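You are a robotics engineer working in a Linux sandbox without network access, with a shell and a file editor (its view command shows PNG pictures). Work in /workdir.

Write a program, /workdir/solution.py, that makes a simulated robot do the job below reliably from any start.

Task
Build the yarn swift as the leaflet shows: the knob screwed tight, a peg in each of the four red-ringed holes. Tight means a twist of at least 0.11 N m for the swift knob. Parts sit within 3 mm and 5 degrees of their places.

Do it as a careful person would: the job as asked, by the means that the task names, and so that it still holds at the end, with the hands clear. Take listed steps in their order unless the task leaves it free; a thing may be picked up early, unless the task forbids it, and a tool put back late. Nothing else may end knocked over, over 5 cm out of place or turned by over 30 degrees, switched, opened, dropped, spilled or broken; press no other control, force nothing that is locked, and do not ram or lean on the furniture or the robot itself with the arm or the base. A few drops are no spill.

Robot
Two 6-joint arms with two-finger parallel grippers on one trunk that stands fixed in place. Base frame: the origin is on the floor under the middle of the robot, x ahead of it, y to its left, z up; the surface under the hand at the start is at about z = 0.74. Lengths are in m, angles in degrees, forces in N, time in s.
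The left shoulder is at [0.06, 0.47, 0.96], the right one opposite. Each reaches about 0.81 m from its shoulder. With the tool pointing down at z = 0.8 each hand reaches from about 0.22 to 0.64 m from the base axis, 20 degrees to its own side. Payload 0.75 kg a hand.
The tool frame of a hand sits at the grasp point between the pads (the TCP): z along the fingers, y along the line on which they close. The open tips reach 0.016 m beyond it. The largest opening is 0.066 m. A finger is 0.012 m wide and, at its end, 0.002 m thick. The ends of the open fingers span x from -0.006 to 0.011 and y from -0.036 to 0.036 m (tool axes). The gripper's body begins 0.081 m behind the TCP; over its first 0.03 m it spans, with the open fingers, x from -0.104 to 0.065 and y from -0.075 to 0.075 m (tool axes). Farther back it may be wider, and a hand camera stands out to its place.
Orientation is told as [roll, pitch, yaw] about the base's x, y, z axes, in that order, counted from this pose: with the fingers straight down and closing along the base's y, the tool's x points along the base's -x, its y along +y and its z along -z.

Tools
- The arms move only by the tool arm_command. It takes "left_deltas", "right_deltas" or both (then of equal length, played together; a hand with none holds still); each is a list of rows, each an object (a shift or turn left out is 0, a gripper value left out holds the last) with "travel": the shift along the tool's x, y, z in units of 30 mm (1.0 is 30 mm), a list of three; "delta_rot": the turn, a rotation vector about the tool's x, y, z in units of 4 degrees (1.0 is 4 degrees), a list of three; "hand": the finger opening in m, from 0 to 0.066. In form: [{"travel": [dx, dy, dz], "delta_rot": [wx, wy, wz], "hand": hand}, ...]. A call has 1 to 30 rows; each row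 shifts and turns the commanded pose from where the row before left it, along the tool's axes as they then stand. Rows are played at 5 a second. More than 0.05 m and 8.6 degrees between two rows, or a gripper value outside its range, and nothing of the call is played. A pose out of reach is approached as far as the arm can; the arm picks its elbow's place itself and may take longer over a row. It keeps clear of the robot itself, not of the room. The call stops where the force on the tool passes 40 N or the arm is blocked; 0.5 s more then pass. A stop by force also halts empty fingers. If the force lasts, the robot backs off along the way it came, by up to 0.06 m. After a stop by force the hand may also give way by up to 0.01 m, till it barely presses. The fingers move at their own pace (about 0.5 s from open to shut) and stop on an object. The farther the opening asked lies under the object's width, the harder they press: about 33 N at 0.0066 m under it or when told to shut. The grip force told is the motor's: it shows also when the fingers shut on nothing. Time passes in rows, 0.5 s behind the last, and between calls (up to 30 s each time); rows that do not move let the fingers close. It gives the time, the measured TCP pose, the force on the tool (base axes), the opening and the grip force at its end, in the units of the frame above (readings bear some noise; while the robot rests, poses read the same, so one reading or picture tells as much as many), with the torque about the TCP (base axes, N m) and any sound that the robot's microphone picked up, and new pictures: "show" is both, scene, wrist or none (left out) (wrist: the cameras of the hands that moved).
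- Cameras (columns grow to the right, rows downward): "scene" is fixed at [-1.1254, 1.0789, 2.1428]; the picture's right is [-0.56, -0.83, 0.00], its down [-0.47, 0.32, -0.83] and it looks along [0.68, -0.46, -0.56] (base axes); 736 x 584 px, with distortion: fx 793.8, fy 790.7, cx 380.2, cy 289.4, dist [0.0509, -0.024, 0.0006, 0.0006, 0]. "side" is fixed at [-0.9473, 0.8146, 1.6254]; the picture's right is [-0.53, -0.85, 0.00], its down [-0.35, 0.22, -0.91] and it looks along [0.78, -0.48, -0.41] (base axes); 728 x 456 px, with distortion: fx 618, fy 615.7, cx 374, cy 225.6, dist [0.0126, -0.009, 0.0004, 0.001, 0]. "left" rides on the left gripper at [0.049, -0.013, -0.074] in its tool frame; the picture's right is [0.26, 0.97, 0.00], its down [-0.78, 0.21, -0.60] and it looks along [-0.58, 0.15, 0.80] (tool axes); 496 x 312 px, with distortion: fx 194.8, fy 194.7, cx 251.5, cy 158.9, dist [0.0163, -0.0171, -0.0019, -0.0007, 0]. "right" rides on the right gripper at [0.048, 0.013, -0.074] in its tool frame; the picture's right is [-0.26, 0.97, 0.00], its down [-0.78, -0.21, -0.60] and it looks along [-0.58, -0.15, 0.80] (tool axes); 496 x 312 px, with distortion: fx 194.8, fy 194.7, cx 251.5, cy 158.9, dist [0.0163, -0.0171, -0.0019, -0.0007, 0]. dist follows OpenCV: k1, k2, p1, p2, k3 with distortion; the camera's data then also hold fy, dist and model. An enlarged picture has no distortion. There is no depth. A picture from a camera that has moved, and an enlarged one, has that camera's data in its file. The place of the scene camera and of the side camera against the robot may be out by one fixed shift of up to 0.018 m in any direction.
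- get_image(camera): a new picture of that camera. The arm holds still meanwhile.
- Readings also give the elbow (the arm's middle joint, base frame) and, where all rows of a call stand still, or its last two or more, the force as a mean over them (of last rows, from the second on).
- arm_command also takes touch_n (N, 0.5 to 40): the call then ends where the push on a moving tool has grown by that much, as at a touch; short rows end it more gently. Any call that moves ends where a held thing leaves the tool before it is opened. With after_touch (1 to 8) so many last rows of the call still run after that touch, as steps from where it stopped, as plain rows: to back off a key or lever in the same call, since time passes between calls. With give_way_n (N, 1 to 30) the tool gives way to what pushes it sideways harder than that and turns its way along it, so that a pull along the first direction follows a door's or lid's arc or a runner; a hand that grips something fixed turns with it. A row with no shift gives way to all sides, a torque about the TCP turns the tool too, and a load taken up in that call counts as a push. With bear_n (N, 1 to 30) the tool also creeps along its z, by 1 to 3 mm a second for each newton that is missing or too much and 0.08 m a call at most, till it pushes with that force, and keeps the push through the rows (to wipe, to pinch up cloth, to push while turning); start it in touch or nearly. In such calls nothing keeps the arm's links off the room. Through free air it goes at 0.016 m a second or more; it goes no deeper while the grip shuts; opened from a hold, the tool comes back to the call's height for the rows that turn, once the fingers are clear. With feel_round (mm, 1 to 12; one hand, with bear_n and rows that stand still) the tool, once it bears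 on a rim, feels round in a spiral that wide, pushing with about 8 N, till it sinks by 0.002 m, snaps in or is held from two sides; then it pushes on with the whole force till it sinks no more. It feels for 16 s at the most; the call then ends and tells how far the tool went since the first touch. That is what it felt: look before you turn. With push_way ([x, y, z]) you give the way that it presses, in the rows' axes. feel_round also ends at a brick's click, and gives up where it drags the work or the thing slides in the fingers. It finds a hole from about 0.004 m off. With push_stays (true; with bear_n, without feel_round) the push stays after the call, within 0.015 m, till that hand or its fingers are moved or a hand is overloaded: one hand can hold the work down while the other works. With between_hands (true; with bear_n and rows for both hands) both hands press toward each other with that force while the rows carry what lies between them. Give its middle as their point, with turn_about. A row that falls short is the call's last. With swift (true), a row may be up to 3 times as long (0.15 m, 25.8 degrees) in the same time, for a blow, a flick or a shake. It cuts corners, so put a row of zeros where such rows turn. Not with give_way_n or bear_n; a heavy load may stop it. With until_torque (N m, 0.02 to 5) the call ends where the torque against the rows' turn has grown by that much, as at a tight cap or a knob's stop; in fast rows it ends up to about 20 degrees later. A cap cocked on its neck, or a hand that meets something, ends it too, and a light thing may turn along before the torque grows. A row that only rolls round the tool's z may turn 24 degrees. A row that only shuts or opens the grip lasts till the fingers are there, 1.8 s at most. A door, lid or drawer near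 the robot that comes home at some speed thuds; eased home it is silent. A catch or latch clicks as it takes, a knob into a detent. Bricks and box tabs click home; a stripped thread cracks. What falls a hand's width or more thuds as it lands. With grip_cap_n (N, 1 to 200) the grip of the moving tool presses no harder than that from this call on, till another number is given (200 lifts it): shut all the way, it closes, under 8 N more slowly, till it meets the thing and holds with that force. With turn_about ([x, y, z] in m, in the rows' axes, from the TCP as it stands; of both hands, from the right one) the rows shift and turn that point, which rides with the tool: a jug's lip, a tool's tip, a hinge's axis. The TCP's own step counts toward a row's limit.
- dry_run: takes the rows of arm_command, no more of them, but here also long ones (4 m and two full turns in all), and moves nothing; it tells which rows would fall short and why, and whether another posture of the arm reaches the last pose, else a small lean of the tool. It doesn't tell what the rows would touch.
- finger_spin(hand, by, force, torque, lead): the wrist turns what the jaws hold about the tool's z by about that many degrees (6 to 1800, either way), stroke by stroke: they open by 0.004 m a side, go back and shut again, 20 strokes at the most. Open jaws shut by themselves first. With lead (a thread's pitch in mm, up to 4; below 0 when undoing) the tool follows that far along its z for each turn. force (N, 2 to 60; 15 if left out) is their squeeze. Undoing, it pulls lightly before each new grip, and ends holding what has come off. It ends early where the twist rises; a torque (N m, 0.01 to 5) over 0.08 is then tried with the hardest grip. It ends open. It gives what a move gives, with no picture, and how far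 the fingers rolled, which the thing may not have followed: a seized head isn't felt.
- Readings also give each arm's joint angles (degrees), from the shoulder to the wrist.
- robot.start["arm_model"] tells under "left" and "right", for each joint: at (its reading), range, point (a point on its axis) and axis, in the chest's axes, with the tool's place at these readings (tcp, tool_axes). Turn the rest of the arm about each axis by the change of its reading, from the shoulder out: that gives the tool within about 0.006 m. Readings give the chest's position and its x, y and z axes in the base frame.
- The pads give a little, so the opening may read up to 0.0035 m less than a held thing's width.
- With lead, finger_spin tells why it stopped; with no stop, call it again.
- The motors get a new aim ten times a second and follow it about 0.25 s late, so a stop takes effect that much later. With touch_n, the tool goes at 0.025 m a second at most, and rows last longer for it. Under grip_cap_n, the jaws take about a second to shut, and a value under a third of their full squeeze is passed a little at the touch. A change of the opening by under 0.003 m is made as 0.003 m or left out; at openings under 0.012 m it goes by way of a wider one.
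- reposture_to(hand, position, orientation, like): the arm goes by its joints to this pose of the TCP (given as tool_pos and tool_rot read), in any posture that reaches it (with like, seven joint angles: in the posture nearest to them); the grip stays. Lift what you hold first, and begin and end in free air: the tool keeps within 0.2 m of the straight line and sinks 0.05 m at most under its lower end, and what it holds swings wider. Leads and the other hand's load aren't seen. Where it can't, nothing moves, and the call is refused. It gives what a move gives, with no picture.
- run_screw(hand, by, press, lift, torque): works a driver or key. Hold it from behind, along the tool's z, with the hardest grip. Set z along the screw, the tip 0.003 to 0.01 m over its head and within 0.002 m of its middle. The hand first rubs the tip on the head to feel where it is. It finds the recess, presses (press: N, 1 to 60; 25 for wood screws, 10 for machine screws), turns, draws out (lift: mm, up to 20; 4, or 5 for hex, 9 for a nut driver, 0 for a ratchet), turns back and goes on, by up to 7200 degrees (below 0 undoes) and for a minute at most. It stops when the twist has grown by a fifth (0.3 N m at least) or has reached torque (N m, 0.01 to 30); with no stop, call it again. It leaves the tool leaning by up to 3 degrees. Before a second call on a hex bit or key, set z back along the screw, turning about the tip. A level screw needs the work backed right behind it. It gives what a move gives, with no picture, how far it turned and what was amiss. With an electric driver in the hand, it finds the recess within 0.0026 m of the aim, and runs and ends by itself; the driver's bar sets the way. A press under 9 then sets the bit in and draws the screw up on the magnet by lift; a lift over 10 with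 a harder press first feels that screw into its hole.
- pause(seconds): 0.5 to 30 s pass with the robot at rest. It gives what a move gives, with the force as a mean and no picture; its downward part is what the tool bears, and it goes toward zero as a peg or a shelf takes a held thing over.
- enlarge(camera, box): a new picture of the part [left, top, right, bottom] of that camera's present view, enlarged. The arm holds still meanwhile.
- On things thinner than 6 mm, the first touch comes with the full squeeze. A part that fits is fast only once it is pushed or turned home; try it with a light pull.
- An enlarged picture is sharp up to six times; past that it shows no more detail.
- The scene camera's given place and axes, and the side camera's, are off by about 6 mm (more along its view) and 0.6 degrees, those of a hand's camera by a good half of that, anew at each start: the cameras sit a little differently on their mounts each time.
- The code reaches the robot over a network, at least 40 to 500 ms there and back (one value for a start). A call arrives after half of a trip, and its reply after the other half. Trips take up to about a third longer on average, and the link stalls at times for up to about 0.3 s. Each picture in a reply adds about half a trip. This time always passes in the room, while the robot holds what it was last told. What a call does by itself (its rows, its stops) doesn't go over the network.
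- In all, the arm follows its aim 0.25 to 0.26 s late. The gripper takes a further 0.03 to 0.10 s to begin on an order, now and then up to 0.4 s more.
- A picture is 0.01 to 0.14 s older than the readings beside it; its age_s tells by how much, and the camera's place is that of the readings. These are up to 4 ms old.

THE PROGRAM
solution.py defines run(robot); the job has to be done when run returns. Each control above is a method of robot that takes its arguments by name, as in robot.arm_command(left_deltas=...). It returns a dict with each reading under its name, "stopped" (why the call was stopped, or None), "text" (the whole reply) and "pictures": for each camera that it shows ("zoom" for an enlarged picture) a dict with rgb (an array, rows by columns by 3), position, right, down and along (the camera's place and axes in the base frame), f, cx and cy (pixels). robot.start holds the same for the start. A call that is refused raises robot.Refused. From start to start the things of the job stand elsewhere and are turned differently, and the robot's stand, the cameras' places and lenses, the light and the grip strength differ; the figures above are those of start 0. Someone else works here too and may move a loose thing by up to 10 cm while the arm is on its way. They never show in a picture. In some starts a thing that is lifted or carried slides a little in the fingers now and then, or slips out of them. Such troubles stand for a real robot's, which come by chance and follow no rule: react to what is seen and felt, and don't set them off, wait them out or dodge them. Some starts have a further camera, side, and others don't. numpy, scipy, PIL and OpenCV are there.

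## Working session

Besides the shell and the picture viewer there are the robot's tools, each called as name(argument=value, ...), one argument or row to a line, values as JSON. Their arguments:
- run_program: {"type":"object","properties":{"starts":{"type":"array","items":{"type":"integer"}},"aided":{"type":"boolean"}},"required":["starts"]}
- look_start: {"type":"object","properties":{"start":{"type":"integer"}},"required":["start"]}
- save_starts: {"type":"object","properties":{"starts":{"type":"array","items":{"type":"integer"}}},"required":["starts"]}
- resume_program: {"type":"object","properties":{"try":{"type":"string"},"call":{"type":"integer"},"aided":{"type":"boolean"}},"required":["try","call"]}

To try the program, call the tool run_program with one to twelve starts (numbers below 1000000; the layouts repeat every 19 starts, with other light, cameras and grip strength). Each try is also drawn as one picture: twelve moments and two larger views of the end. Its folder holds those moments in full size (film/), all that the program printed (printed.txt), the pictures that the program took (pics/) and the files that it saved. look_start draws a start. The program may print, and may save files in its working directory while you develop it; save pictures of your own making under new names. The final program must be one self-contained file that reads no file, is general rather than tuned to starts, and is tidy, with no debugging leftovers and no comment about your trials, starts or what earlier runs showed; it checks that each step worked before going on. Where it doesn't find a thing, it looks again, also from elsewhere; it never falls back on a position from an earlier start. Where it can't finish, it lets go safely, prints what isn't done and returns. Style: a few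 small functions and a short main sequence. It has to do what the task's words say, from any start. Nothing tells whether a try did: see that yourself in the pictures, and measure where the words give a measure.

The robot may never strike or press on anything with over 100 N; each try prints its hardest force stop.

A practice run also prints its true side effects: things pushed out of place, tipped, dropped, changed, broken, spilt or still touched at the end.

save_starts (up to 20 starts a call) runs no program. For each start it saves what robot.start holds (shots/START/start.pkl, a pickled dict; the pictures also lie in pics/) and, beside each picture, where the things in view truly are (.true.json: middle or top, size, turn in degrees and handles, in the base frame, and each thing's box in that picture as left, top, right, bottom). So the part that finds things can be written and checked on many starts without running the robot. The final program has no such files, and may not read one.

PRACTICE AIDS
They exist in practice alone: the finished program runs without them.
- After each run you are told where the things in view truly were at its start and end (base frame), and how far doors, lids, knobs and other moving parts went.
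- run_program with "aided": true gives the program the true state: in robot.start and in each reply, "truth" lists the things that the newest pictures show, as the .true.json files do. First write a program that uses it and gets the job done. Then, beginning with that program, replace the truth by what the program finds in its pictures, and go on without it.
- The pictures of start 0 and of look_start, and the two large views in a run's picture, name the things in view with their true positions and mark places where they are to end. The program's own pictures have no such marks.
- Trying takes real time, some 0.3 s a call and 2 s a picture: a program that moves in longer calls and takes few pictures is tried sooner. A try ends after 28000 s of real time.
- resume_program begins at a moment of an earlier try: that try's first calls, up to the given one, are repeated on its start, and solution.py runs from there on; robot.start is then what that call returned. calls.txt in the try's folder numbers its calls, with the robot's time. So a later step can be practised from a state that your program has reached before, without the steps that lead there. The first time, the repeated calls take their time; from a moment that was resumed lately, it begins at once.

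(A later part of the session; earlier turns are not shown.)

```bash
cd /workdir && cat dev/main.py
```

```text
# ----------------------------------------------------------------- finding

WORK = upright((0.421, -0.03, BENCH), 55 * DEG)     # where both hands reach and the swift turns clear of everything
LEGS, ARMS, TIP = 0.022, 0.042, 0.07                # heights: top of the legs, bottom of the arms, spindle's tip
HOLE = upright((0.15, 0, 0.016), np.pi)             # a ringed hole in the swift's frame, heading inwards
RACK = [upright((x, -0.035, 0.01)) for x in (-0.09, -0.03, 0.03, 0.09)]     # the pegs' places in their tray
LOOKOUTS = {'left': [(0.5, 0.33, -105), (0.5, 0.44, -105), (0.44, 0.2, -105), (0.44, 0.3, -20),
                     (0.42, 0.05, -105), (0.42, 0.05, -20)],
            'right': [(0.44, -0.29, 100), (0.44, -0.19, 100), (0.44, -0.39, 100), (0.44, -0.25, 15),
                      (0.44, -0.03, 100), (0.44, -0.03, 15)]}


def sight_foot(arm, view, poses, shifts, step):
    score, T = view.search(FOOT, poses, shifts, step)
    T, share = view.fit(FOOT, T, (0.02, 0.02, 0.02, 0.1, 0.1, 0.1), (12, 8, 6, 4, 3, 2, 2), by_colour=True)
    if score > 0.42 and share > 0.5:
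        arm.sightings.append((view.joints, np.linalg.inv(view.camera) @ T))
        arm.calibrate()
        return True


def survey(arm):
    """Finds the foot and calibrates the arm on it, looking from many sides."""
    arm.sightings, arm.offsets, arm.mount = [], np.zeros(6), arm.told_mount
    for point in WORK[:3, 3] + [(0, 0.04, 0), (0.1, 0.1, 0), (-0.07, 0.13, 0), (0.12, -0.05, 0)]:
        if sight_foot(arm, arm.look_at(point, 0.34), turns(upright(point), range(0, 90, 5)), grid(0.18, 0.012), 0.012):
            break
    else:
        raise Trouble('the foot is not in sight')
    for distance, swing, lean in ((0.26, 0, 0), (0.2, 60, 0), (0.28, 90, 15), (0.19, 0, 0),
                                  (0.2, -60, 0), (0.28, -90, 15), (0.3, -30, 25), (0.19, 20, 28)):
        view = arm.look_at(arm.foot[:3, 3], distance, swing * DEG, lean * DEG)
        sight_foot(arm, view, turns(arm.foot, range(-9, 10, 3)), grid(0.04, 0.008), 0.008)
    if len(arm.sightings) < 7:
        raise Trouble('the foot has gone out of sight')


def locate_foot(arm, view, span=0.02, turn=3, covered=False):
    """Where the foot stands. It counts as unmoved unless another place fits the picture clearly better."""
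    found = view.search(FOOT, turns(arm.foot, range(-turn, turn + 1, 3)), grid(span, 0.004), 0.005)[1]
    kept, moved = (view.fit(FOOT, T, (slack, slack, 1e-4, 1e-3, 1e-3, 0.05), by_colour=True)
                   for T, slack in ((arm.foot, 0.0004), (found, 0.0004 + span)))
    T, share = moved if moved[1] > max(kept[1] + 0.1, 0.3) else kept
    if share < 0.2 and not covered:
        raise Trouble('the foot is not where it was')
    arm.foot = upright((*T[:2, 3], BENCH), heading(T))
    return arm.foot


def locate(view, shape, near, span=0.012, turn=0, height=0.003):
    """Where a part stands that is known to within `span` metres, `turn` degrees and `height` metres."""
    T = view.search(shape, turns(near, np.arange(-turn, turn + 0.1, 0.5)), grid(span, 0.002), 0.002, by_colour=False)[1]
    T, share = max((view.fit(shape, T @ frame((x, 0, 0)), (0.005, 0.005, height, 0.002, 0.002, 0.02))
                    for x in (0, 0.004, -0.004, 0.008, -0.008)), key=lambda fit: fit[1])
    if share < (0.25 if shape is SWIFT else 0.5):
        raise Trouble(f'the {shape.name} is not where it was')
    return upright(T[:3, 3], heading(T))


def scan(arm):
    """Pictures of the arm's side of the bench, from one lookout after another."""
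    for x, y, yaw in LOOKOUTS[arm.side]:
        point = np.array([x, y, BENCH])
        yield point, arm.look_at(point, 0.37, arm.bearing(point) - yaw * DEG)


def find(arm, shape, swift=None):
    """Looks for a loose part, anywhere but on the swift, and makes sure of it from close by."""
    for point, view in scan(arm):
        if swift is not None:
            view.hide_part(SWIFT, swift, 0.008)
        middle = upright(point + (0, 0, 0.004))
        if shape in (PALE, DARK):
            score, T = view.search(shape, turns(middle, range(-90, 90, 2)), grid(0.18, 0.008), 0.006)
            shifts = grid(0.012, 0.002, 0.08) @ T[:3, :3].T
            T = view.search(shape, turns(T, np.arange(-3, 3.1, 0.5)), shifts, 0.002, by_colour=False)[1]
        else:
            score, T = view.search(shape, [frame(shift) @ middle for shift in grid(0.16, 0.08)], grid(0.04, 0.003), 0.0035)
        if score > (0.78 if shape is KNOB else 0.5):
            with suppress(Trouble):
                close = 0.2 if shape in (PALE, DARK) else 0.28
                return locate(arm.look_at(T[:3, 3], close), shape, T, 0.016, 2 * (shape in (PALE, DARK)))
    raise Trouble(f'the {shape.name} is not in sight')


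def find_tray(arm):
    """The peg tray, with its rack on the side of negative y."""
    for point, view in scan(arm):
        score, T = view.search(TRAY, turns(upright(point), range(-90, 90, 4)), grid(0.2, 0.008), 0.008)
        T = view.fit(TRAY, T, (0.01, 0.01, 0.0002, 0.001, 0.001, 0.1), (8, 6, 4, 3), by_colour=True)[0]
        if score > 0.55:
            T = upright(T[:3, 3], heading(T))
            return min(turns(T, (0, 180)), key=lambda T: view.colour(grey, place(T, grid(0, 0.005, 0.1) + RACK[0][:3, 3] * (0, 1, 2))))
    raise Trouble('the peg tray is not in sight')


def locate_swift(arm, near):
    """The crossed arms, heading along the end of the pale one that is nearest to the heading of `near`."""
    view = arm.look_at(near[:3, 3], 0.33)
    T = view.search(SWIFT, turns(near, range(0, 90, 2)), grid(0.024, 0.004), 0.004, by_colour=False)[1]
    T = locate(view, SWIFT, T, 0.006, 2, 0.0002)
    T = max(turns(T, (0, 90)), key=lambda T: view.colour(blond, place(T, grid(0, 0.005, 0.1) + (0, 0, 0.016))))
    view.hide_part(SWIFT, T, 0.003)
    arm.foot = upright((*T[:2, 3], BENCH), heading(T))     # legs that do not show lie under the arms
    locate_foot(arm, view, 0.002, 45, covered=True)
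    return facing(T, heading(near), np.pi)


def locate_peg(view, near):
    """A peg in the rack, by its head against the grey tray."""
    score, T = view.search(SEATED_PEG, [near], grid(0.008, 0.002), 0.002)
    T = view.fit(SEATED_PEG, T, (0.005, 0.005, 1e-4, 1e-3, 1e-3, 1e-3), by_colour=True)[0]
    if score < 0.33 or np.linalg.norm(between(near, T)[:2]) > 0.007:
        raise Trouble('the peg is not in its place in the rack')
    return upright(T[:3, 3], heading(near))


def locate_ring(view, near, span):
    score, T = view.search(RING, [near], grid(span, 0.001), 0.0012)
    if score < 0.1:
        raise Trouble('the red ring is not in sight')
    return T


def peg_tilt(arm, hole):
    """How the peg in a ringed hole leans, as a level vector; None if the hole or the far side of its ring shows."""
    view = arm.look_at(hole[:3, 3] + (0, 0, 0.04), 0.22, 0, 15 * DEG)
    T, points = locate_ring(view, hole, 0.016), ring(0.0088, 0)
    far_side = points[points @ unit(view.eye(T) * (1, 1, 0)) < -0.006]
    if view.colour(scarlet, place(T, far_side)) < 0.5 and view.colour(black, place(T, grid(0.003, 0.001))) < 2:
        poses = [T @ frame(turn=tilt) @ frame((0, 0, -0.014)) for tilt in grid(0.36, 0.04)]
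        T = view.search(SEATED_PEG, poses, grid(0.0015, 0.0015), 0.0015, by_colour=False)[1]
        return T[:3, 2] * (1, 1, 0)


def peg_stands(arm, hole):
    tilt = peg_tilt(arm, hole)
    return tilt is not None and np.linalg.norm(tilt) < 0.13


def in_hand(arm):
    """Takes a picture and finds in it how the part lies in the hand; the part is then left out of the view."""
    view, shape = arm.look(), arm.load
    pads, before = view.tool @ frame((0.004, 0, 0.01)), view.tool @ arm.held
    poses = [pads @ frame(turn=(0, angle * DEG, 0)) @ np.linalg.inv(pads) @ before
             for angle in np.arange(-shape.sway, shape.sway + 1, 1.5)]
    slides = grid(0.005, 0.00125, 0.0075)[:, [1, 2, 0]] + (0, 0, 0.0075)
    T = view.search(shape, poses, slides @ view.tool[:3, :3].T, 0.001, by_colour=False)[1]
    slack = np.array((0.004, 0.002, 0.003, 0.005, 0.0005 + 0.002 * shape.sway, 0.005))
    kept = view.fit(shape, before, slack / 8, (5, 3, 2, 2))
    moved = max((view.fit(shape, start, slack, (5, 3, 2, 2)) for start in (before, T)), key=lambda fit: fit[1])
    T, share = moved if moved[1] - kept[1] > min(60 * np.linalg.norm((moved[0] - kept[0])[:3, 3]), 0.2) else kept
    if share < 0.25:
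        raise Trouble(f'the {shape.name} does not sit right in the hand')
    view.hide_part(shape, T, 0.0005)
    arm.held = np.linalg.inv(view.tool) @ T
    return view


# ---------------------------------------------------------------- handling

# The hand from its tips up, in the tool's frame: from what z on it spans which x, and how far y goes beyond the pads.
HAND_STEPS = np.array([(0.018, -0.007, 0.011, 0.005), (0.0, -0.014, 0.014, 0.013), (-0.016, -0.02, 0.02, 0.02),
                       (-0.035, -0.03, 0.03, 0.03), (-0.063, 0.0, 0.067, 0.01), (-0.081, -0.04, 0.04, 0.052),
                       (-0.105, -0.104, 0.067, 0.052)])


def rim(length, width, height):
    """Points along the upper edges of a box."""
    points = grid(width, 0.004, length - width)
    return points[(np.abs(points) > (length - 0.003, width - 0.003, 1)).any(axis=1)] + (0, 0, height)


def obstacles(foot, tray, pegs, swift=None):
    """Points on the things that the hand has to keep clear of, the robot's own deck among them."""
    peg = np.vstack([ring(0.009, z, count=12) for z in np.arange(0.106, 0, -0.01)])
    parts = [rim(0.18, 0.6, z) for z in (0.78, 0.805, 0.833)] + [place(foot, leg) for leg in crossed([rim(0.14, 0.02, LEGS)])]
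    parts += [place(tray, rim(0.124 + wall, 0.08 + wall, 0.024)) for wall in (0, 0.004)] + [place(tray @ T, peg) for T in pegs]
    return np.vstack(parts + [place(swift, bar) for bar in crossed([rim(0.22, 0.016, 0.016)]) if swift is not None])


def choose_grip(arm, point, yaw, opening, obstacles, leans=(0, 10, 20, 28, 36)):
    """The tool pose at `point` that keeps clear of the obstacles, leans least and heads nearest to `yaw`."""
    bottom, back, front, side = HAND_STEPS.T

    def room(T):
        x, y, z = place(np.linalg.inv(T), obstacles).T[:, :, None]
        gap = np.max([back - x, x - front, np.abs(y) - side - opening / 2, z - bottom], axis=0).min()
        return ramp(gap, -0.003, 0.006) * arm.reaches(raised(T, 0.04))

    best = max((pointing(point, arm.bearing(point) + swing * DEG, lean * DEG) for swing in range(-130, 131, 5) for lean in leans),
               key=lambda T: np.sqrt(room(T)) - 0.04 * abs(heading(T) - yaw) - (1 + T[2, 2]))
    if not room(best):
        raise Trouble('the hand cannot get at the part')
    return best


def close_on(arm, part, grip, width, care=0.001):
    """Sinks the open hand to `grip`, a pose in the part's frame, and shuts it."""
    if arm.lower(part, np.linalg.inv(grip), mouth=0.012, care=care) > 0.008:
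        raise Trouble('something is in the way of the fingers')
    arm.play([], hand=0.0)
    if abs(arm.opening() + 0.0013 - width) > 0.003:
        raise Trouble('the fingers have missed')


def lift(arm, shape, part, grip):
    close_on(arm, part, grip, shape.width)
    arm.load, arm.held, arm.origin = shape, np.linalg.inv(arm.pose()) @ part, part
    arm.held[1, 3], bite = 0, arm.held[2, 3]
    arm.rise(0.035)
    in_hand(arm)
    if shape is not PEG and arm.held[2, 3] > bite + 0.007:
        raise Trouble(f'the {shape.name} is sliding out of the fingers')


def take_round(arm, shape, part, obstacles):
    """Looks at the collar or knob once more from just above, grips it and lifts it."""
    point, opening = part[:3, 3] + (0, 0, 0.022), shape.width + 0.013
    tool = choose_grip(arm, point, arm.bearing(point), opening, obstacles)
    part = upright(part[:3, 3], heading(tool))
    arm.travel(raised(tool, 0.06), hand=opening)
    lift(arm, shape, locate(arm.look(), shape, part, height=0.002), np.linalg.inv(part) @ tool)


def take_slat(arm, shape, off_centre):
    """Finds an arm of the swift, makes sure that its red rings face up, and lifts it."""
    slat = find(arm, shape)
    slat, grip = facing(slat, arm.bearing(slat[:3, 3]), np.pi), pointing((-off_centre, 0, 0.0195), 0, 17 * DEG)
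    arm.travel(raised(slat @ grip, 0.06), hand=shape.width + 0.013)
    view, along = arm.look(), grid(0.008, 0.001, 0.04) @ slat[:3, :3].T
    if view.search(RING, [slat @ HOLE], along, 0.0012)[0] < 0.25:
        raise Trouble(f'the {shape.name} lies the wrong way up')
    lift(arm, shape, locate(view, shape, slat, height=0.002), grip)


def carry(arm, goal):
    """Brings the part in the hand to `goal`.

    The long arms stay low over their tray and keep away from the leaflet; a peg goes round those that stand."""
    height, tool = 0.91, goal @ np.linalg.inv(arm.held)
    if arm.load in (PALE, DARK):
        for y in arm.pose()[1, 3], goal[1, 3]:
            height = 0.83 if y > 0.2 else 0.9
            arm.go(upright((0.41, max(y, 0.12), height - 0.02)) @ np.linalg.inv(arm.held))
    by_way_of = [frame((0.32, -0.26, height) - tool[:3, 3]) @ tool] * (arm.load is PEG)
    arm.travel(*by_way_of, tool, height=height)


def release(arm, margin=0.015):
    arm.load = None
    arm.play([], hand=min(arm.opening() + margin, OPEN))
    arm.rise(0.05)


def put_on_spindle(arm, goal, mouth, home, sits, below=None, wiggles=6):
    """Lines the part in the hand up over the foot, and lowers it until it `sits` within a range of heights over `goal`.

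    `below` is the shape and pose of what is on the spindle already and hides the foot."""
    hover = BENCH + TIP + 0.022 - goal[2, 3]
    carry(arm, raised(goal, hover + 0.008))
    for nudge in (0, -0.0015, 0.0015):
        arm.go(raised(goal, hover) @ np.linalg.inv(arm.held), step=0.012)
        view = in_hand(arm)
        if below:
            view.hide_part(*below, 0.003)
        foot = locate_foot(arm, view, covered=bool(below))
        goal = upright((*foot[:2, 3], goal[2, 3]), heading(goal))
        arm.lower(goal @ frame((nudge, 0, 0)), arm.held, mouth, wiggles=wiggles, home=home)
        in_hand(arm)
        left = between(goal, arm.pose() @ arm.held)[2]
        if sits[0] < left < sits[1]:
            return
        arm.rise(hover - left - 0.01)
    raise Trouble(f'the {arm.load.name} does not go onto the spindle')


def press_on(arm, slat, home, wiggles):
    """Presses one arm of the swift down and level with a fingertip on either side of the spindle.

    It is wiggled until it is less than `home` too high; returns how much that is in the end."""
    below = facing(slat @ upright((0, 0, 0.012), 90 * DEG), arm.bearing(slat[:3, 3]), np.pi)
    tips = pointing((0.004, 0, 0.0165), 0)
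    arm.travel(raised(below @ tips, 0.04), height=0.85, hand=0.05)
    left = arm.lower(below, np.linalg.inv(tips), mouth=0.02, care=0.001, wiggles=wiggles, home=home + 0.004) - 0.004
    arm.rise(0.03)
    return left


def square_up(arm, slat):
    """Grips an arm that is wedged askew in the notch, and works it upright."""
    slat, grip = facing(slat, arm.bearing(slat[:3, 3]), np.pi), pointing((-0.026, 0, 0.0225), 0, 10 * DEG)
    arm.travel(raised(slat @ grip, 0.05), height=0.85, hand=0.046)
    close_on(arm, slat, grip, DARK.width + 0.002)
    for width in (0.003, 0.005, 0.006):
        arm.play([arm.inverse(frame(shift) @ arm.commanded()) - arm.offsets for shift in width * WIGGLE])
        if arm.opening() < DARK.width:
            break
    release(arm)


def slide(arm, part, goal):
    """Slides the gripped thing over the bench, from the pose `part` to `goal`."""
    held = np.linalg.inv(arm.pose()) @ part
    arm.go(raised(goal, 0.005) @ np.linalg.inv(held), step=0.008)
    for _ in range(2):
        off = between(goal, arm.pose() @ held) * (1, 1, 0, 0, 0, 1)
        arm.go(arm.commanded() @ held @ frame(-off[:3], -off[3:]) @ np.linalg.inv(held), step=0.004)


def screw_tight(arm, height):
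    """Turns the gripped knob clockwise, stroke by stroke, until it holds a twist well above the one asked for."""
    for _ in range(16):
        if arm.roll(135 * DEG, 12, until_torque=0.2):
            for _ in range(12):
                arm.roll(arm.aim[5] + 3 * DEG)
                if arm.twist() > 0.25:
                    return
        arm.play([], hand=KNOB.width + 0.01)
        arm.roll(-135 * DEG)
        arm.go(raised(arm.commanded(), (height - arm.pose()[2, 3]) / 2), hand=0.0)
        if abs(arm.opening() + 0.002 - KNOB.width) > 0.003:
            raise Trouble('the knob is not on the spindle')
    raise Trouble('the knob does not get tight')


def grip_knob(arm, swift):
    seat, grip = upright(swift[:3, 3] + (0, 0, 0.018), arm.bearing(swift[:3, 3])), pointing((0, 0, 0.0215), 0)
    arm.travel(raised(seat @ grip, 0.05), height=0.88, hand=0.048)
    close_on(arm, seat, grip, KNOB.width)


def turn_swift(arm, swift, by):
    """Turns the swift with the open fingers astride the arm along which it heads."""
    def fork(angle):
        point = place(upright(swift[:3, 3], angle), (0.11, 0, 0.021))[0]
        return arm.leaning(point, 7 * DEG) @ upright(yaw=wrap(arm.bearing(point) - angle - np.pi))

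    start = heading(swift)
    arm.travel(arm.within_reach(raised(fork(start), 0.04)), hand=0.05)
    if arm.lower(fork(start) @ pointing((0, 0, 0), 0), pointing((0, 0, 0), 0), mouth=0.012, care=0.002) > 0.006:
        raise Trouble('the fingers do not get astride the arm')
    arm.play([], hand=0.034)
    arm.go(*map(fork, np.linspace(start, start + by + 0.07 * np.sign(by), 10)), step=0.008)
    release(arm)


def put_in_ring(arm, near):
    """Puts the peg in the hand into the ringed hole near `near`. The arm of the swift gives a little under it."""
    carry(arm, raised(near, 0.045))
    for nudge in (0, -0.0015, 0.0015, 0):
        arm.go(raised(near, 0.03) @ np.linalg.inv(arm.held), step=0.012)
        view = in_hand(arm)
        T = view.fit(RING, locate_ring(view, near, 0.03), (0.005, 0.005, 0.0002, 0.002, 0.002, 0.002), (4, 3, 2, 2))[0]
        near = upright(T[:3, 3], heading(near))
        arm.lower(near @ frame((nudge, 0, -0.018)), arm.held, 0.018, wiggles=4, home=-0.003)
        view = in_hand(arm)
        shoulder = view.tool @ arm.held @ frame((0, 0, 0.014))
        off = between(shoulder, locate_ring(view, shoulder, 0.014))[:2]
        if np.linalg.norm(off) < 0.0045 and shoulder[2, 3] < near[2, 3]:
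            return near
        arm.rise(0.025)
    raise Trouble('the peg does not go into its hole')


def set_upright(arm, hole, tilt):
    """Grips a peg that is wedged askew and moves it upright, so that it drops home."""
    askew, grip = frame(0.046 * tilt) @ hole, pointing((0, 0, 0.046), 0, 15 * DEG)
    arm.travel(raised(askew @ grip, 0.085), hand=OPEN)
    close_on(arm, askew, grip, PEG.width)
    slide(arm, askew, raised(hole, -0.003))
    release(arm)


def let_go(arm):
    """Empties the hand after a trouble: what it still holds goes back to where it came from."""
    if arm.load and arm.opening() > arm.load.width - 0.005:
        with suppress(Trouble):
            if np.linalg.norm((arm.pose() @ arm.held - arm.origin)[:2, 3]) > 0.025:
                arm.rise(0.06)
                carry(arm, raised(arm.origin, 0.04))
            arm.lower(arm.origin, arm.held, mouth=0.016, wiggles=3 * (arm.load is PEG))
    release(arm)
    arm.park()


# ------------------------------------------------------------------- steps

class Job:
    """The steps of the leaflet. Each can be begun anew after a trouble."""

    def __init__(self, robot):
        self.left, self.right = Arm(robot, 'left'), Arm(robot, 'right')
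        self.swift = self.first = None      # the crossed arms, and their heading for the first peg
        self.spot = -140 * DEG              # the direction from the spindle in which the pegs are put in
        self.knob_on, self.rings_tried = False, set()

    def set_foot(self, arm, leeway=(0.005, 0.008, 6 * DEG)):
        """Slides the foot by one of its legs to the work spot."""
        survey(arm)
        for _ in range(4):
            foot = facing(arm.foot, arm.bearing(arm.foot[:3, 3]), 90 * DEG)
            goal = facing(WORK, heading(foot), 90 * DEG)
            if (np.abs([*(foot - goal)[:2, 3], heading(foot) - heading(goal)]) < leeway).all():
                return
            grips = [pointing((-0.045 - lean / 1000, 0, 0.026), 0, lean * DEG) for lean in range(0, 45, 3)]
            grip = next((g for g in grips if all(arm.reaches(raised(T @ g, 0.03)) for T in (foot, goal))), grips[-1])
            arm.travel(raised(foot @ grip, 0.04), height=0.87, hand=OPEN)
            close_on(arm, foot, grip, 0.041, care=0.003)
            slide(arm, foot, goal)
            release(arm)
            arm.foot = goal
            locate_foot(arm, arm.look_at(WORK[:3, 3], 0.24), 0.04, 12)
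        raise Trouble('the foot does not stay at the work spot')

    def fit_collar(self, arm):
        self.set_foot(arm, (0.025, 0.025, 28 * DEG))
        others = obstacles(arm.foot, find_tray(arm), RACK)
        take_round(arm, COLLAR, find(arm, COLLAR), others)
        goal = upright(arm.foot[:3, 3] + (0, 0, LEGS), arm.bearing(WORK[:3, 3]))
        put_on_spindle(arm, goal, mouth=0.038, home=0.003, sits=(-0.005, 0.0045))
        release(arm)

    def fit_pale_arm(self, arm):
        locate_foot(arm, arm.look_at(WORK[:3, 3], 0.26), 0.06, 15)
        take_slat(arm, PALE, 0.016)
        self.swift = upright(arm.foot[:3, 3] + (0, 0, ARMS), -11 * DEG)
        put_on_spindle(arm, self.swift, mouth=0.018, home=0.003, sits=(-0.005, 0.008))
        release(arm)

    def fit_dark_arm(self, arm):
        view = arm.look_at(self.swift[:3, 3], 0.25)
        self.swift = locate(view, PALE, self.swift, 0.02, 10, 0.0002)
        view.hide_part(PALE, self.swift, 0.003)
        self.swift[:2, 3] = locate_foot(arm, view, 0.04, 12)[:2, 3]
        take_slat(arm, DARK, 0.025)
        put_on_spindle(arm, self.swift @ upright(yaw=-90 * DEG), mouth=0.016, home=0.005, sits=(-0.005, 0.012),
                       below=(PALE, self.swift), wiggles=4)
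        release(arm)

    def join_arms(self, arm):
        """Presses the dark arm down until it is flush with the pale one."""
        for _ in range(3):
            self.swift = locate_swift(arm, self.swift)
            dark, level = self.swift @ upright(yaw=90 * DEG), press_on(arm, self.swift, 0.006, 3)
            if level < 0.0075 and press_on(arm, dark, level + 0.0015, 2) < level + 0.002:
                return
            square_up(arm, dark)
        raise Trouble('the arms do not sit in each other')

    def turn(self, arm, by):
        turn_swift(arm, facing(self.swift, self.spot - min(by, 0), 90 * DEG), by)
        self.swift = locate_swift(arm, self.swift @ upright(yaw=by / 2))

    def take_knob(self, arm):
        """Turns the swift's arms out of the way if need be, and picks the knob up."""
        try:
            knob = find(arm, KNOB, self.swift)
        except Trouble:
            self.turn(arm, -45 * DEG)
            knob = find(arm, KNOB, self.swift)
        x, y = between(self.swift, knob)[:2]
        if min(abs(x), abs(y)) < 0.06 and np.hypot(x, y) < 0.28:
            self.turn(arm, wrap(np.arctan2(y, x) + 45 * DEG, 90 * DEG))
        take_round(arm, KNOB, knob, obstacles(arm.foot, find_tray(arm), RACK, self.swift))

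    def fit_knob(self, arm):
        self.swift = locate_swift(arm, self.swift)
        seat = upright(self.swift[:3, 3] + (0, 0, 0.016), arm.bearing(WORK[:3, 3]))
        if not self.knob_on or arm.look().colour(coal, place(seat, ring(0.008, 0.026))) < 0.5:
            self.take_knob(arm)
            put_on_spindle(arm, seat, mouth=0.012, home=0.006, sits=(0.0025, 0.011), below=(SWIFT, self.swift), wiggles=2)
            self.knob_on, arm.load = True, None
            if arm.pose()[2, 2] > -0.995:      # a leaning hand cannot turn it
                release(arm)
        if arm.opening() > KNOB.width:
            grip_knob(arm, self.swift)
        screw_tight(arm, seat[2, 3] + 0.0235)
        self.swift[:2, 3] = arm.pose()[:2, 3]
        release(arm, OPEN)

    def centre_swift(self, arm):
        """Slides the swift back by its knob if it has wandered from where its arms turn clear of everything."""
        self.swift = locate_swift(arm, self.swift)
        if np.linalg.norm((self.swift - WORK)[:2, 3]) > 0.009:
            grip_knob(arm, self.swift)
            slide(arm, upright(self.swift[:3, 3]), upright((*WORK[:2, 3], self.swift[2, 3])))
            release(arm)
            self.swift[:2, 3] = WORK[:2, 3]
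            self.swift = locate_swift(arm, self.swift)

    def bring_ring(self, arm, number):
        """Turns a ring to the one spot where the pegs are put in, with the arms over the foot's legs."""
        self.centre_swift(arm)
        self.spot = heading(facing(arm.foot, self.spot, 90 * DEG))
        if self.first is None:
            self.first = heading(facing(arm.foot, heading(self.swift), 90 * DEG))
        for tries in range(6):
            by = wrap(heading(facing(arm.foot, self.first - number * 90 * DEG, 90 * DEG)) - heading(self.swift))
            if abs(by) < (1 + tries / 2 if len(self.rings_tried) > 2 else 8) * DEG:
                return facing(self.swift, self.spot, 90 * DEG) @ HOLE
            self.turn(arm, np.clip(by, -95 * DEG, 45 * DEG))
        raise Trouble('the swift does not turn')

    def take_peg(self, arm, number):
        """Takes a peg from the first place in the rack that has one."""
        tray = find_tray(arm)
        for k in np.roll(range(4), -number):
            peg, others = tray @ RACK[k], obstacles(arm.foot, tray, RACK[k + 1:])
            tool = choose_grip(arm, peg[:3, 3] + (0, 0, 0.06), heading(tray) + 90 * DEG, 0.032, others, (15,))
            arm.travel(raised(tool, 0.085), hand=0.032)
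            with suppress(Trouble):
                peg = locate_peg(arm.look(), upright(peg[:3, 3], heading(tool)))
                break
        else:
            raise Trouble('no peg is left in the rack')
        lift(arm, PEG, peg, pointing((0, 0, 0.06), 0, 15 * DEG))

    def fit_peg(self, arm, number):
        hole = self.bring_ring(arm, number)
        tilt = peg_tilt(arm, hole) if number in self.rings_tried else None
        if tilt is None:
            self.take_peg(arm, number)
            self.rings_tried.add(number)
            hole = put_in_ring(arm, hole)
            release(arm)
        else:
            set_upright(arm, hole, tilt)
        if not peg_stands(arm, hole):
            raise Trouble('the peg does not stand in its hole')

    def check_pegs(self, arm):
        """Putting one peg in can jolt another askew, so all are looked at once more."""
        self.swift = locate_swift(arm, self.swift)
        for number in range(4):
            direction = self.spot + heading(self.swift) - self.first + number * 90 * DEG
            if not peg_stands(arm, facing(self.swift, direction, 90 * DEG) @ HOLE):
                self.fit_peg(arm, number)

    def attempt(self, arm, step, *arguments):
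        """Does one step with one arm, the other parked; after a trouble it lets go and begins the step anew."""
        for _ in range(6):
            try:
                (self.right if arm is self.left else self.left).park()
                if arm.aim is None:
                    arm.park()
                arm.reposture(arm.aim)
                step(arm, *arguments)
                return True
            except Trouble as trouble:
                print(f'Trouble: {trouble}.')
                with suppress(Trouble):
                    let_go(arm)
        return False


def run(robot):
    job = Job(robot)
    steps = [('foot', job.left, job.set_foot), ('collar', job.right, job.fit_collar),
             ('pale arm', job.left, job.fit_pale_arm), ('dark arm', job.left, job.fit_dark_arm),
             ('joint', job.right, job.join_arms), ('knob', job.right, job.fit_knob)]
    steps += [(f'peg {k + 1}', job.right, job.fit_peg, k) for k in range(4)] + [('last look', job.right, job.check_pegs)]
    for k, (name, *step) in enumerate(steps):
        if not job.attempt(*step):
            print('Not done:', ', '.join(name for name, *_ in steps[k:]))
            break
    for arm in (job.left, job.right):
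        with suppress(Trouble):
            arm.park()
```

```bash
cd /workdir && cat dev/logs.py; echo ------; cat dev/ed.py; echo -----; cat dev/x11.py; echo ----; cat dev/state.py; echo
```

```text
"""build a logging copy of the clean source: python3 dev/logs.py secs [extra dev files] -> solution.py"""
import sys
src=open('/workdir/dev/core.py').read()+open('/workdir/dev/tools.py').read()+open('/workdir/dev/main.py').read()
BEFORE=[
("if score > 0.42 and share","log('foot', round(score, 2), round(share, 2), desc(T))"),
("if len(arm.sightings) < 7","log('CAL', arm.side, desc(arm.foot), np.degrees(arm.offsets), mm(np.linalg.inv(arm.told_mount) @ arm.mount), round(arm.cost, 1), len(arm.sightings))"),
("if solved.cost > 50","self.cost = solved.cost"),
("if share < 0.2 and not covered","log('foot at', round(kept[1], 2), round(moved[1], 2), desc(T), mm(T) - mm(arm.foot)); PICS[-1]['lying'] = (FOOT.name, T, arm.foot)"),
("if share < (0.25 if shape is SWIFT","log('lying', shape.name, round(share, 2), desc(T)); PICS[-1]['lying'] = (shape.name, T, near)"),
("if score > (0.78 if shape is KNOB","log('find', shape.name, round(score, 2), desc(T)); PICS[-1]['lying'] = (shape.name, T, T)"),
("if score > 0.55","log('tray', round(score, 2), desc(T)); PICS[-1]['lying'] = (TRAY.name, T, T)"),
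("if score < 0.33","log('racked', round(score, 2), between(near, T)[:2] * 1000); PICS[-1]['lying'] = (PEG.name, T, near)"),
("if score < 0.1:","log('ring', round(score, 2), desc(T)); PICS[-1]['lying'] = (RING.name, T, near)"),
("if share < 0.25:","d = between(before, T); log('held', shape.name, round(share, 2), d[:3] * 1000, np.degrees(d[3:]), mm(np.linalg.inv(view.tool) @ T)); PICS[-1]['held'] = (shape.name, T, before)"),
("if view.search(RING, [slat","log('face', round(view.search(RING, [slat @ upright((0.15, 0, 0.016))], along, 0.0012)[0], 2)); PICS[-1]['lying'] = (shape.name, slat, slat)"),
("if not room(best)","log('grip', desc(best), round(room(best) * 9 - 3, 1))"),
("arm.lower(goal @ frame((nudge","PICS[-1]['goal'] = goal"),
("if sits[0] < left","log('SEAT', arm.load.name, 'nudge', nudge, 'left', round(left * 1000, 1), 'off', between(goal, arm.pose() @ arm.held)[:2] * 1000, 'F', arm.push())"),
("arm.rise(0.03)\n","log('PRESS', round(left * 1000, 1), arm.push())"),
("if arm.opening() < DARK.width:","log('SQUARE', arm.opening())"),
("if arm.twist() > 0.25","log('creep', arm.twist())"),
("arm.lower(near @ frame((nudge","PICS[-1]['goal'] = near"),
("if np.linalg.norm(off) < 0.0045","log('SEAT peg', nudge, 'off', off * 1000, 'F', arm.push(), desc(near))"),
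("if view.colour(scarlet, place(T, far_side))","log('hole', round(view.colour(scarlet, place(T, far_side)), 2), round(view.colour(black, place(T, grid(0.003, 0.001))), 2))"),
("return T[:3, 2] * (1, 1, 0)","log('TILT', T[:2, 2]); PICS[-1]['held'] = (PEG.name, T, T)"),
("if abs(by) < (","log('by', round(by / DEG, 1))"),
("print(f'Trouble","log('TROUBLE', trouble, arm.reply['t'])"),
("if not job.attempt","log('==', name, job.left.reply['t'], job.right.reply['t'], round(time.time() - T0)); TAG[0] = name"),
]
for anchor,line in BEFORE:
    assert src.count(anchor)==1,(anchor,src.count(anchor))
    i=src.rindex('\n',0,src.index(anchor))+1; rest=src[i:]; ind=len(rest)-len(rest.lstrip(' '))
    src=src[:i]+' '*ind+line+'\n'+src[i:]
extra=''.join(open(f'/workdir/dev/{f}.py').read() for f in sys.argv[2:])
open('/workdir/solution.py','w').write(f'WATCH={sys.argv[1]}\n'+open('/workdir/dev/watchdog.py').read()+src+extra+open('/workdir/dev/tail.py').read())
------
import re
c=open('/workdir/dev/core.py').read(); m=open('/workdir/dev/main.py').read()
def sub(s,a,b):
    assert s.count(a)==1,(s.count(a),a); return s.replace(a,b)
def func(s,name,new):
    assert s.count(name)==1,name
    i=s.index(name); ind=len(s[:i])-len(s[:i].rstrip(' '))
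    j=re.compile(r'\n\n+ {0,%d}\S'%ind).search(s+'\n\nX',i)
    return s[:i]+new.strip()+s[j.start():]
def save(): open('/workdir/dev/core.py','w').write(c); open('/workdir/dev/main.py','w').write(m)
-----

def resumed_job(robot):
    job = Job.__new__(Job); job.left, job.right = resumed(robot); arm = job.right
    job.left.parked, job.knob_on, job.spot, arm.foot = True, True, -140 * DEG, WORK
    arm.aim = arm.inverse(arm.reading()); arm.reposture(arm.aim)
    job.swift = locate_swift(arm, upright(WORK[:3, 3] + (0, 0, ARMS)))
    job.spot = heading(facing(arm.foot, job.spot, 90 * DEG))
    return job, arm
def run(robot):
    TAG[0] = 'check'; job, arm = resumed_job(robot)
    job.first, job.rings_tried = heading(facing(arm.foot, heading(job.swift), 90 * DEG)) + 270 * DEG, {0, 1, 2, 3}
    print(job.attempt(arm, job.check_pegs)); arm.park()
----
"""state.py run call_time -> dev/st.py : the arms' state for a resumed try"""
import sys,pickle,numpy as np
run,t=sys.argv[1],float(sys.argv[2]); n=int(run.split('start')[1])
P=pickle.load(open(f'/workdir/runs/{run}/pics.pkl','rb')); R=pickle.load(open(f'/workdir/runs/{run}/rec.pkl','rb'))
s=pickle.load(open(f'/workdir/shots/{n}/start.pkl','rb'))
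keep={k:v for k,v in s.items() if k.startswith(('left_','right_','chest','arm_model'))}
keep['pictures']={k:{a:np.array(s['pictures'][k][a]).tolist() for a in ('position','right','down','along')} for k in ('left','right')}
arms={}
for side in ('left','right'):
    p=[p for p in P if p['side']==side][-1]; r=[r for r in R if r['side']==side and r['t']<=t][-1]
    arms[side]=dict(offsets=p['offsets'].tolist(),mount=p['mount'].tolist(),bench=np.array(p['bench']).tolist(),aim=r['aim'].tolist())
open('/workdir/dev/st.py','w').write(f'''
FIRST={keep!r}
SAVED={arms!r}
def resumed(robot):
    class Fake: start=FIRST
    out=[]
    for side in ('left','right'):
        a=Arm(Fake,side); a.robot,a.reply=robot,robot.start
        for k,v in SAVED[side].items(): setattr(a,k,np.array(v))
        out.append(a)
    return out
''')
```

```bash
cd /workdir && cat dev/t36.py; echo ----; cat dev/x12.py; echo ----; cat dev/mock3.py | head -150; ls runs | tail -15; cat dev/tools.py; cat dev/tail.py
```

```text
exec(open('/workdir/dev/off.py').read())
def meas(v,T):
    T=T@frame((0,0,-0.014))
    U,a=v.fit(SEATED_PEG,T,(0.001,0.001,0.002,0.02,0.02,0.001),(4,3,2,2))
    F,b=v.fit(SEATED_PEG,T,(0.001,0.001,0.004,0.15,0.15,0.001),(8,6,4,3,2,2))
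    return round(float(a),2),round(float(b),2),round(float(np.linalg.norm(F[:2,2])),2),round(float(1000*(F-T)[2,3]),1)
for run in ('042_start77','041_start77'):
    print(run,[(i,)+meas(view_of(d),d['lying'][1]) for i,d in enumerate(pics(run)) if d.get('lying',[0])[0]=='red ring'])
rows=[]
for run in sorted(r.split('/')[-1] for k in ('025','034','023') for r in glob.glob(f'/workdir/runs/{k}_*')):
    P=pics(run)
    for i,d in enumerate(P):
        if d['tag'] in('peg 3','peg 4') and P[i+1 if i+1<len(P) else i].get('lying',[0])[0]=='peg tray' and d.get('lying',[0])[0]=='foot':
            v=view_of(d); foot=d['lying'][1]; hole=facing(foot,100*DEG,90*DEG)@upright((0.15,0,0.058))
            sc,T=v.search(RING,[hole],grid(0.025,0.001),0.0012)
            if sc>0.15 and v.colour(black,place(T,grid(0.003,0.001)))<2: rows.append(meas(v,T)+(run,i))
A=np.array([r[:4] for r in rows]); print(len(A)); print(np.percentile(A,[0,2,10,50,90,98,100],axis=0).T); print(sorted(rows)[:8])
----
def run(robot):
    TAG[0] = 'check'; job, arm = resumed_job(robot)
    for k in range(4):
        hole = job.swift @ upright(yaw=k * 90 * DEG) @ HOLE
        for lean in (25, 35):
            view = arm.look_at(hole[:3, 3] + (0, 0, 0.05), 0.22, 0, lean * DEG); locate_ring(view, hole, 0.016); log(desc(arm.pose()))
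    arm.park()
----
"""Runs solution.py against the kinematic stand-in; vision is stubbed by a tiny world model."""
import sys; sys.path.insert(0,'/workdir/dev')
from mock import *
os.makedirs('/tmp/mock',exist_ok=True); os.chdir('/tmp/mock')
def up(*names):
    f=sys._getframe(1)
    while f:
        if f.f_code.co_name in names: return f
        f=f.f_back
class Rb(Robot):
    strokes=0
    def reply(s,**k): return dict(Robot.reply(s,**k),stopped=None,text='',left_force=[0,0,0],right_force=[0,0,0],t=s.n,right_wrist_torque=[0,0,0.3])
    def arm_command(s,**k):
        r=Robot.arm_command(s,**k)
        for h in s.K:
            if s.r[h+'_opening']==0:
                f=up('close_on'); r[h+'_opening']=s.r[h+'_opening']=(f.f_locals['width'] if f else 0.032)-0.0015
        if 'until_torque' in k:
            s.strokes+=1
            if s.strokes>2: r['stopped']='torque'
        return r
    def get_image(s,camera):
        p=dict(s.start['pictures'][camera]); P0,Ra=pose(s.start,camera); P1,Rb_=s.P[camera]; D=Rb_@Ra.T
        p['position']=P1+D@(np.array(p['position'])-P0)
        for k in('right','down','along'): p[k]=D@np.array(p[k])
        return s.reply(pictures={camera:p})
for st in sys.argv[1:]:
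    g={}; exec(compile(open('/workdir/solution.py').read(),'solution.py','exec'),g); rb=Rb(int(st)); t=time.time()
    names={'foot':'swift foot','collar':'bearing collar','pale arm':'pale swift arm','dark arm':'dark swift arm','knob':'swift knob','peg tray':'peg tray'}
    W={}
    for k,n in names.items():
        th=[x for x in rb.start['truth'] if x['name']==n]
        if th: th=th[0]; W[k]=g['upright']((*th['centre'][:2],th['foot_top_z'][0]),np.radians(th['yaw']+(90 if k=='peg tray' else 0)))
    W.setdefault('collar',g['upright']((0.5,-0.15,0.74))); W.setdefault('knob',g['upright']((0.4,-0.2,0.74)))
    real_search,real_fit,done=g['View'].search,g['View'].fit,set()
    def search(s,shape,poses,*a,**k):
        key=(shape.name,sys._getframe(1).f_code.co_name,sys._getframe(1).f_lineno)
        if key not in done:
            done.add(key); t0=time.time(); real_search(s,shape,poses,*a,**k)
            if time.time()-t0>1: print('slow',key,round(time.time()-t0,1))
        who=key[1]
        if who=='sight_foot': return 1.0,W['foot']
        if who=='locate_foot':
            W['foot']=g['facing'](g['WORK']@g['upright'](yaw=np.radians(float(os.environ.get('YAW',0)))*('swift' in W)),g['heading'](poses[len(poses)//2]),np.pi/2); return 1.0,W['foot']
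        if who in('find','find_tray'): return 1.0,W[shape.name]
        if who=='locate_swift': return 1.0,W.setdefault('swift',poses[0])
        return 1.0,poses[len(poses)//2]
    def fit(s,shape,T,*a,**k):
        key=('fit',shape.name,sys._getframe(1).f_lineno)
        if key not in done: done.add(key); real_fit(s,shape,T,*a,**k)
        if shape.name=='foot' and sys._getframe(2).f_code.co_name=='locate_foot' and abs(g['wrap'](g['heading'](T)-g['heading'](W['foot']),np.pi/2))>0.05: return T,0.3
        return T,1.0
    real_colour=g['View'].colour
    def colour(s,tint,points):
        real_colour(s,tint,points)
        if tint.__name__=='scarlet': return 0
        if tint.__name__=='grey': return points[:,1].mean()
        d=points[-1]-points[0]; return abs(d@W['swift'][:3,0])
    real_turn=g['turn_swift']
    def turn_swift(arm,swift,by,*a,**k):
        real_turn(arm,swift,by,*a,**k); W['swift']=W['swift']@g['upright'](yaw=by)
    g['View'].search,g['View'].fit,g['View'].colour,g['turn_swift']=search,fit,colour,turn_swift
    real_put=g['put_on_spindle']; g['put_on_spindle']=lambda *a,**k: real_put(*a,**dict(k,sits=(-1,1)))
    g['run'](rb); print(st,'ok',rb.n,'calls',round(time.time()-t,1),'s')
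034_start80
034_start81
034_start82
034_start83
034_start84
034_start85
034_start86
034_start87
035_start77
036_start77
037_start77
038_start77
039_start77
041_start77
042_start77


# ---- dev only
import pickle, time
np.set_printoptions(precision=2, suppress=True, linewidth=220)
LOG = open('log.txt', 'w'); PICS = []; REC = []
def log(*a): print(*a, file=LOG, flush=True)
def dump(): pickle.dump(PICS, open('pics.pkl', 'wb')); pickle.dump(REC, open('rec.pkl', 'wb'))
def mm(T): return np.round(T[:3, 3] * 1000, 1)
def desc(T): return f'{mm(T)} yaw {heading(T) / DEG:.1f} tilt {np.degrees(T[:2, 2] * np.sign(T[2, 2])).round(1)}'
TAG = ['']
_look = Arm.look
def look(self):
    v = _look(self); PICS.append(dict(tag=TAG[0], side=self.side, rgb=v.rgb.astype(np.uint8), lens=v.lens, joints=v.joints, tool=v.tool, camera=v.camera, opening=self.opening(), mount=self.mount, bench=self.bench, offsets=self.offsets)); return v
Arm.look = look
_play = Arm.play
def play(self, path, *a, **k):
    _play(self, path, *a, **k); r = self.reply; s = self.side; cmd = self.forward(self.aim + self.offsets)[0]; T = self.pose(); dq = np.degrees(self.aim - self.inverse(self.reading()))
    REC.append(dict(side=s, aim=self.aim, q=self.inverse(self.reading()), t=r['t'], force=r[s + '_force'], tag=TAG[0], jr=np.array(r[s + '_joint angles'])[JOINTS], T=T, cmd=cmd))
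    log('  ', s[0], len(path), r['t'], 'at', desc(T), 'lag', np.round((T - cmd)[:3, 3] * 1000, 1), dq.round(1), 'F', r[s + '_force'], 'open', r[s + '_opening'], r['stopped'] or '', 'SHORT' if 'out of reach' in r['text'] else '')
Arm.play = play
def truth(robot, name): return [t for t in robot.start.get('truth', []) if t['name'] == name]
_roll = Arm.roll
def roll(self, angle, pace=23, **limits):
    stop = _roll(self, angle, pace, **limits)
    if limits: log('stroke', desc(self.pose()), self.twist(), self.opening(), round(self.aim[5] / DEG), stop)
    return stop
Arm.roll = roll
_run = run; T0 = time.time()
def run(robot):
    try: _run(robot); log('END', round(time.time() - T0))
    finally: dump()
```

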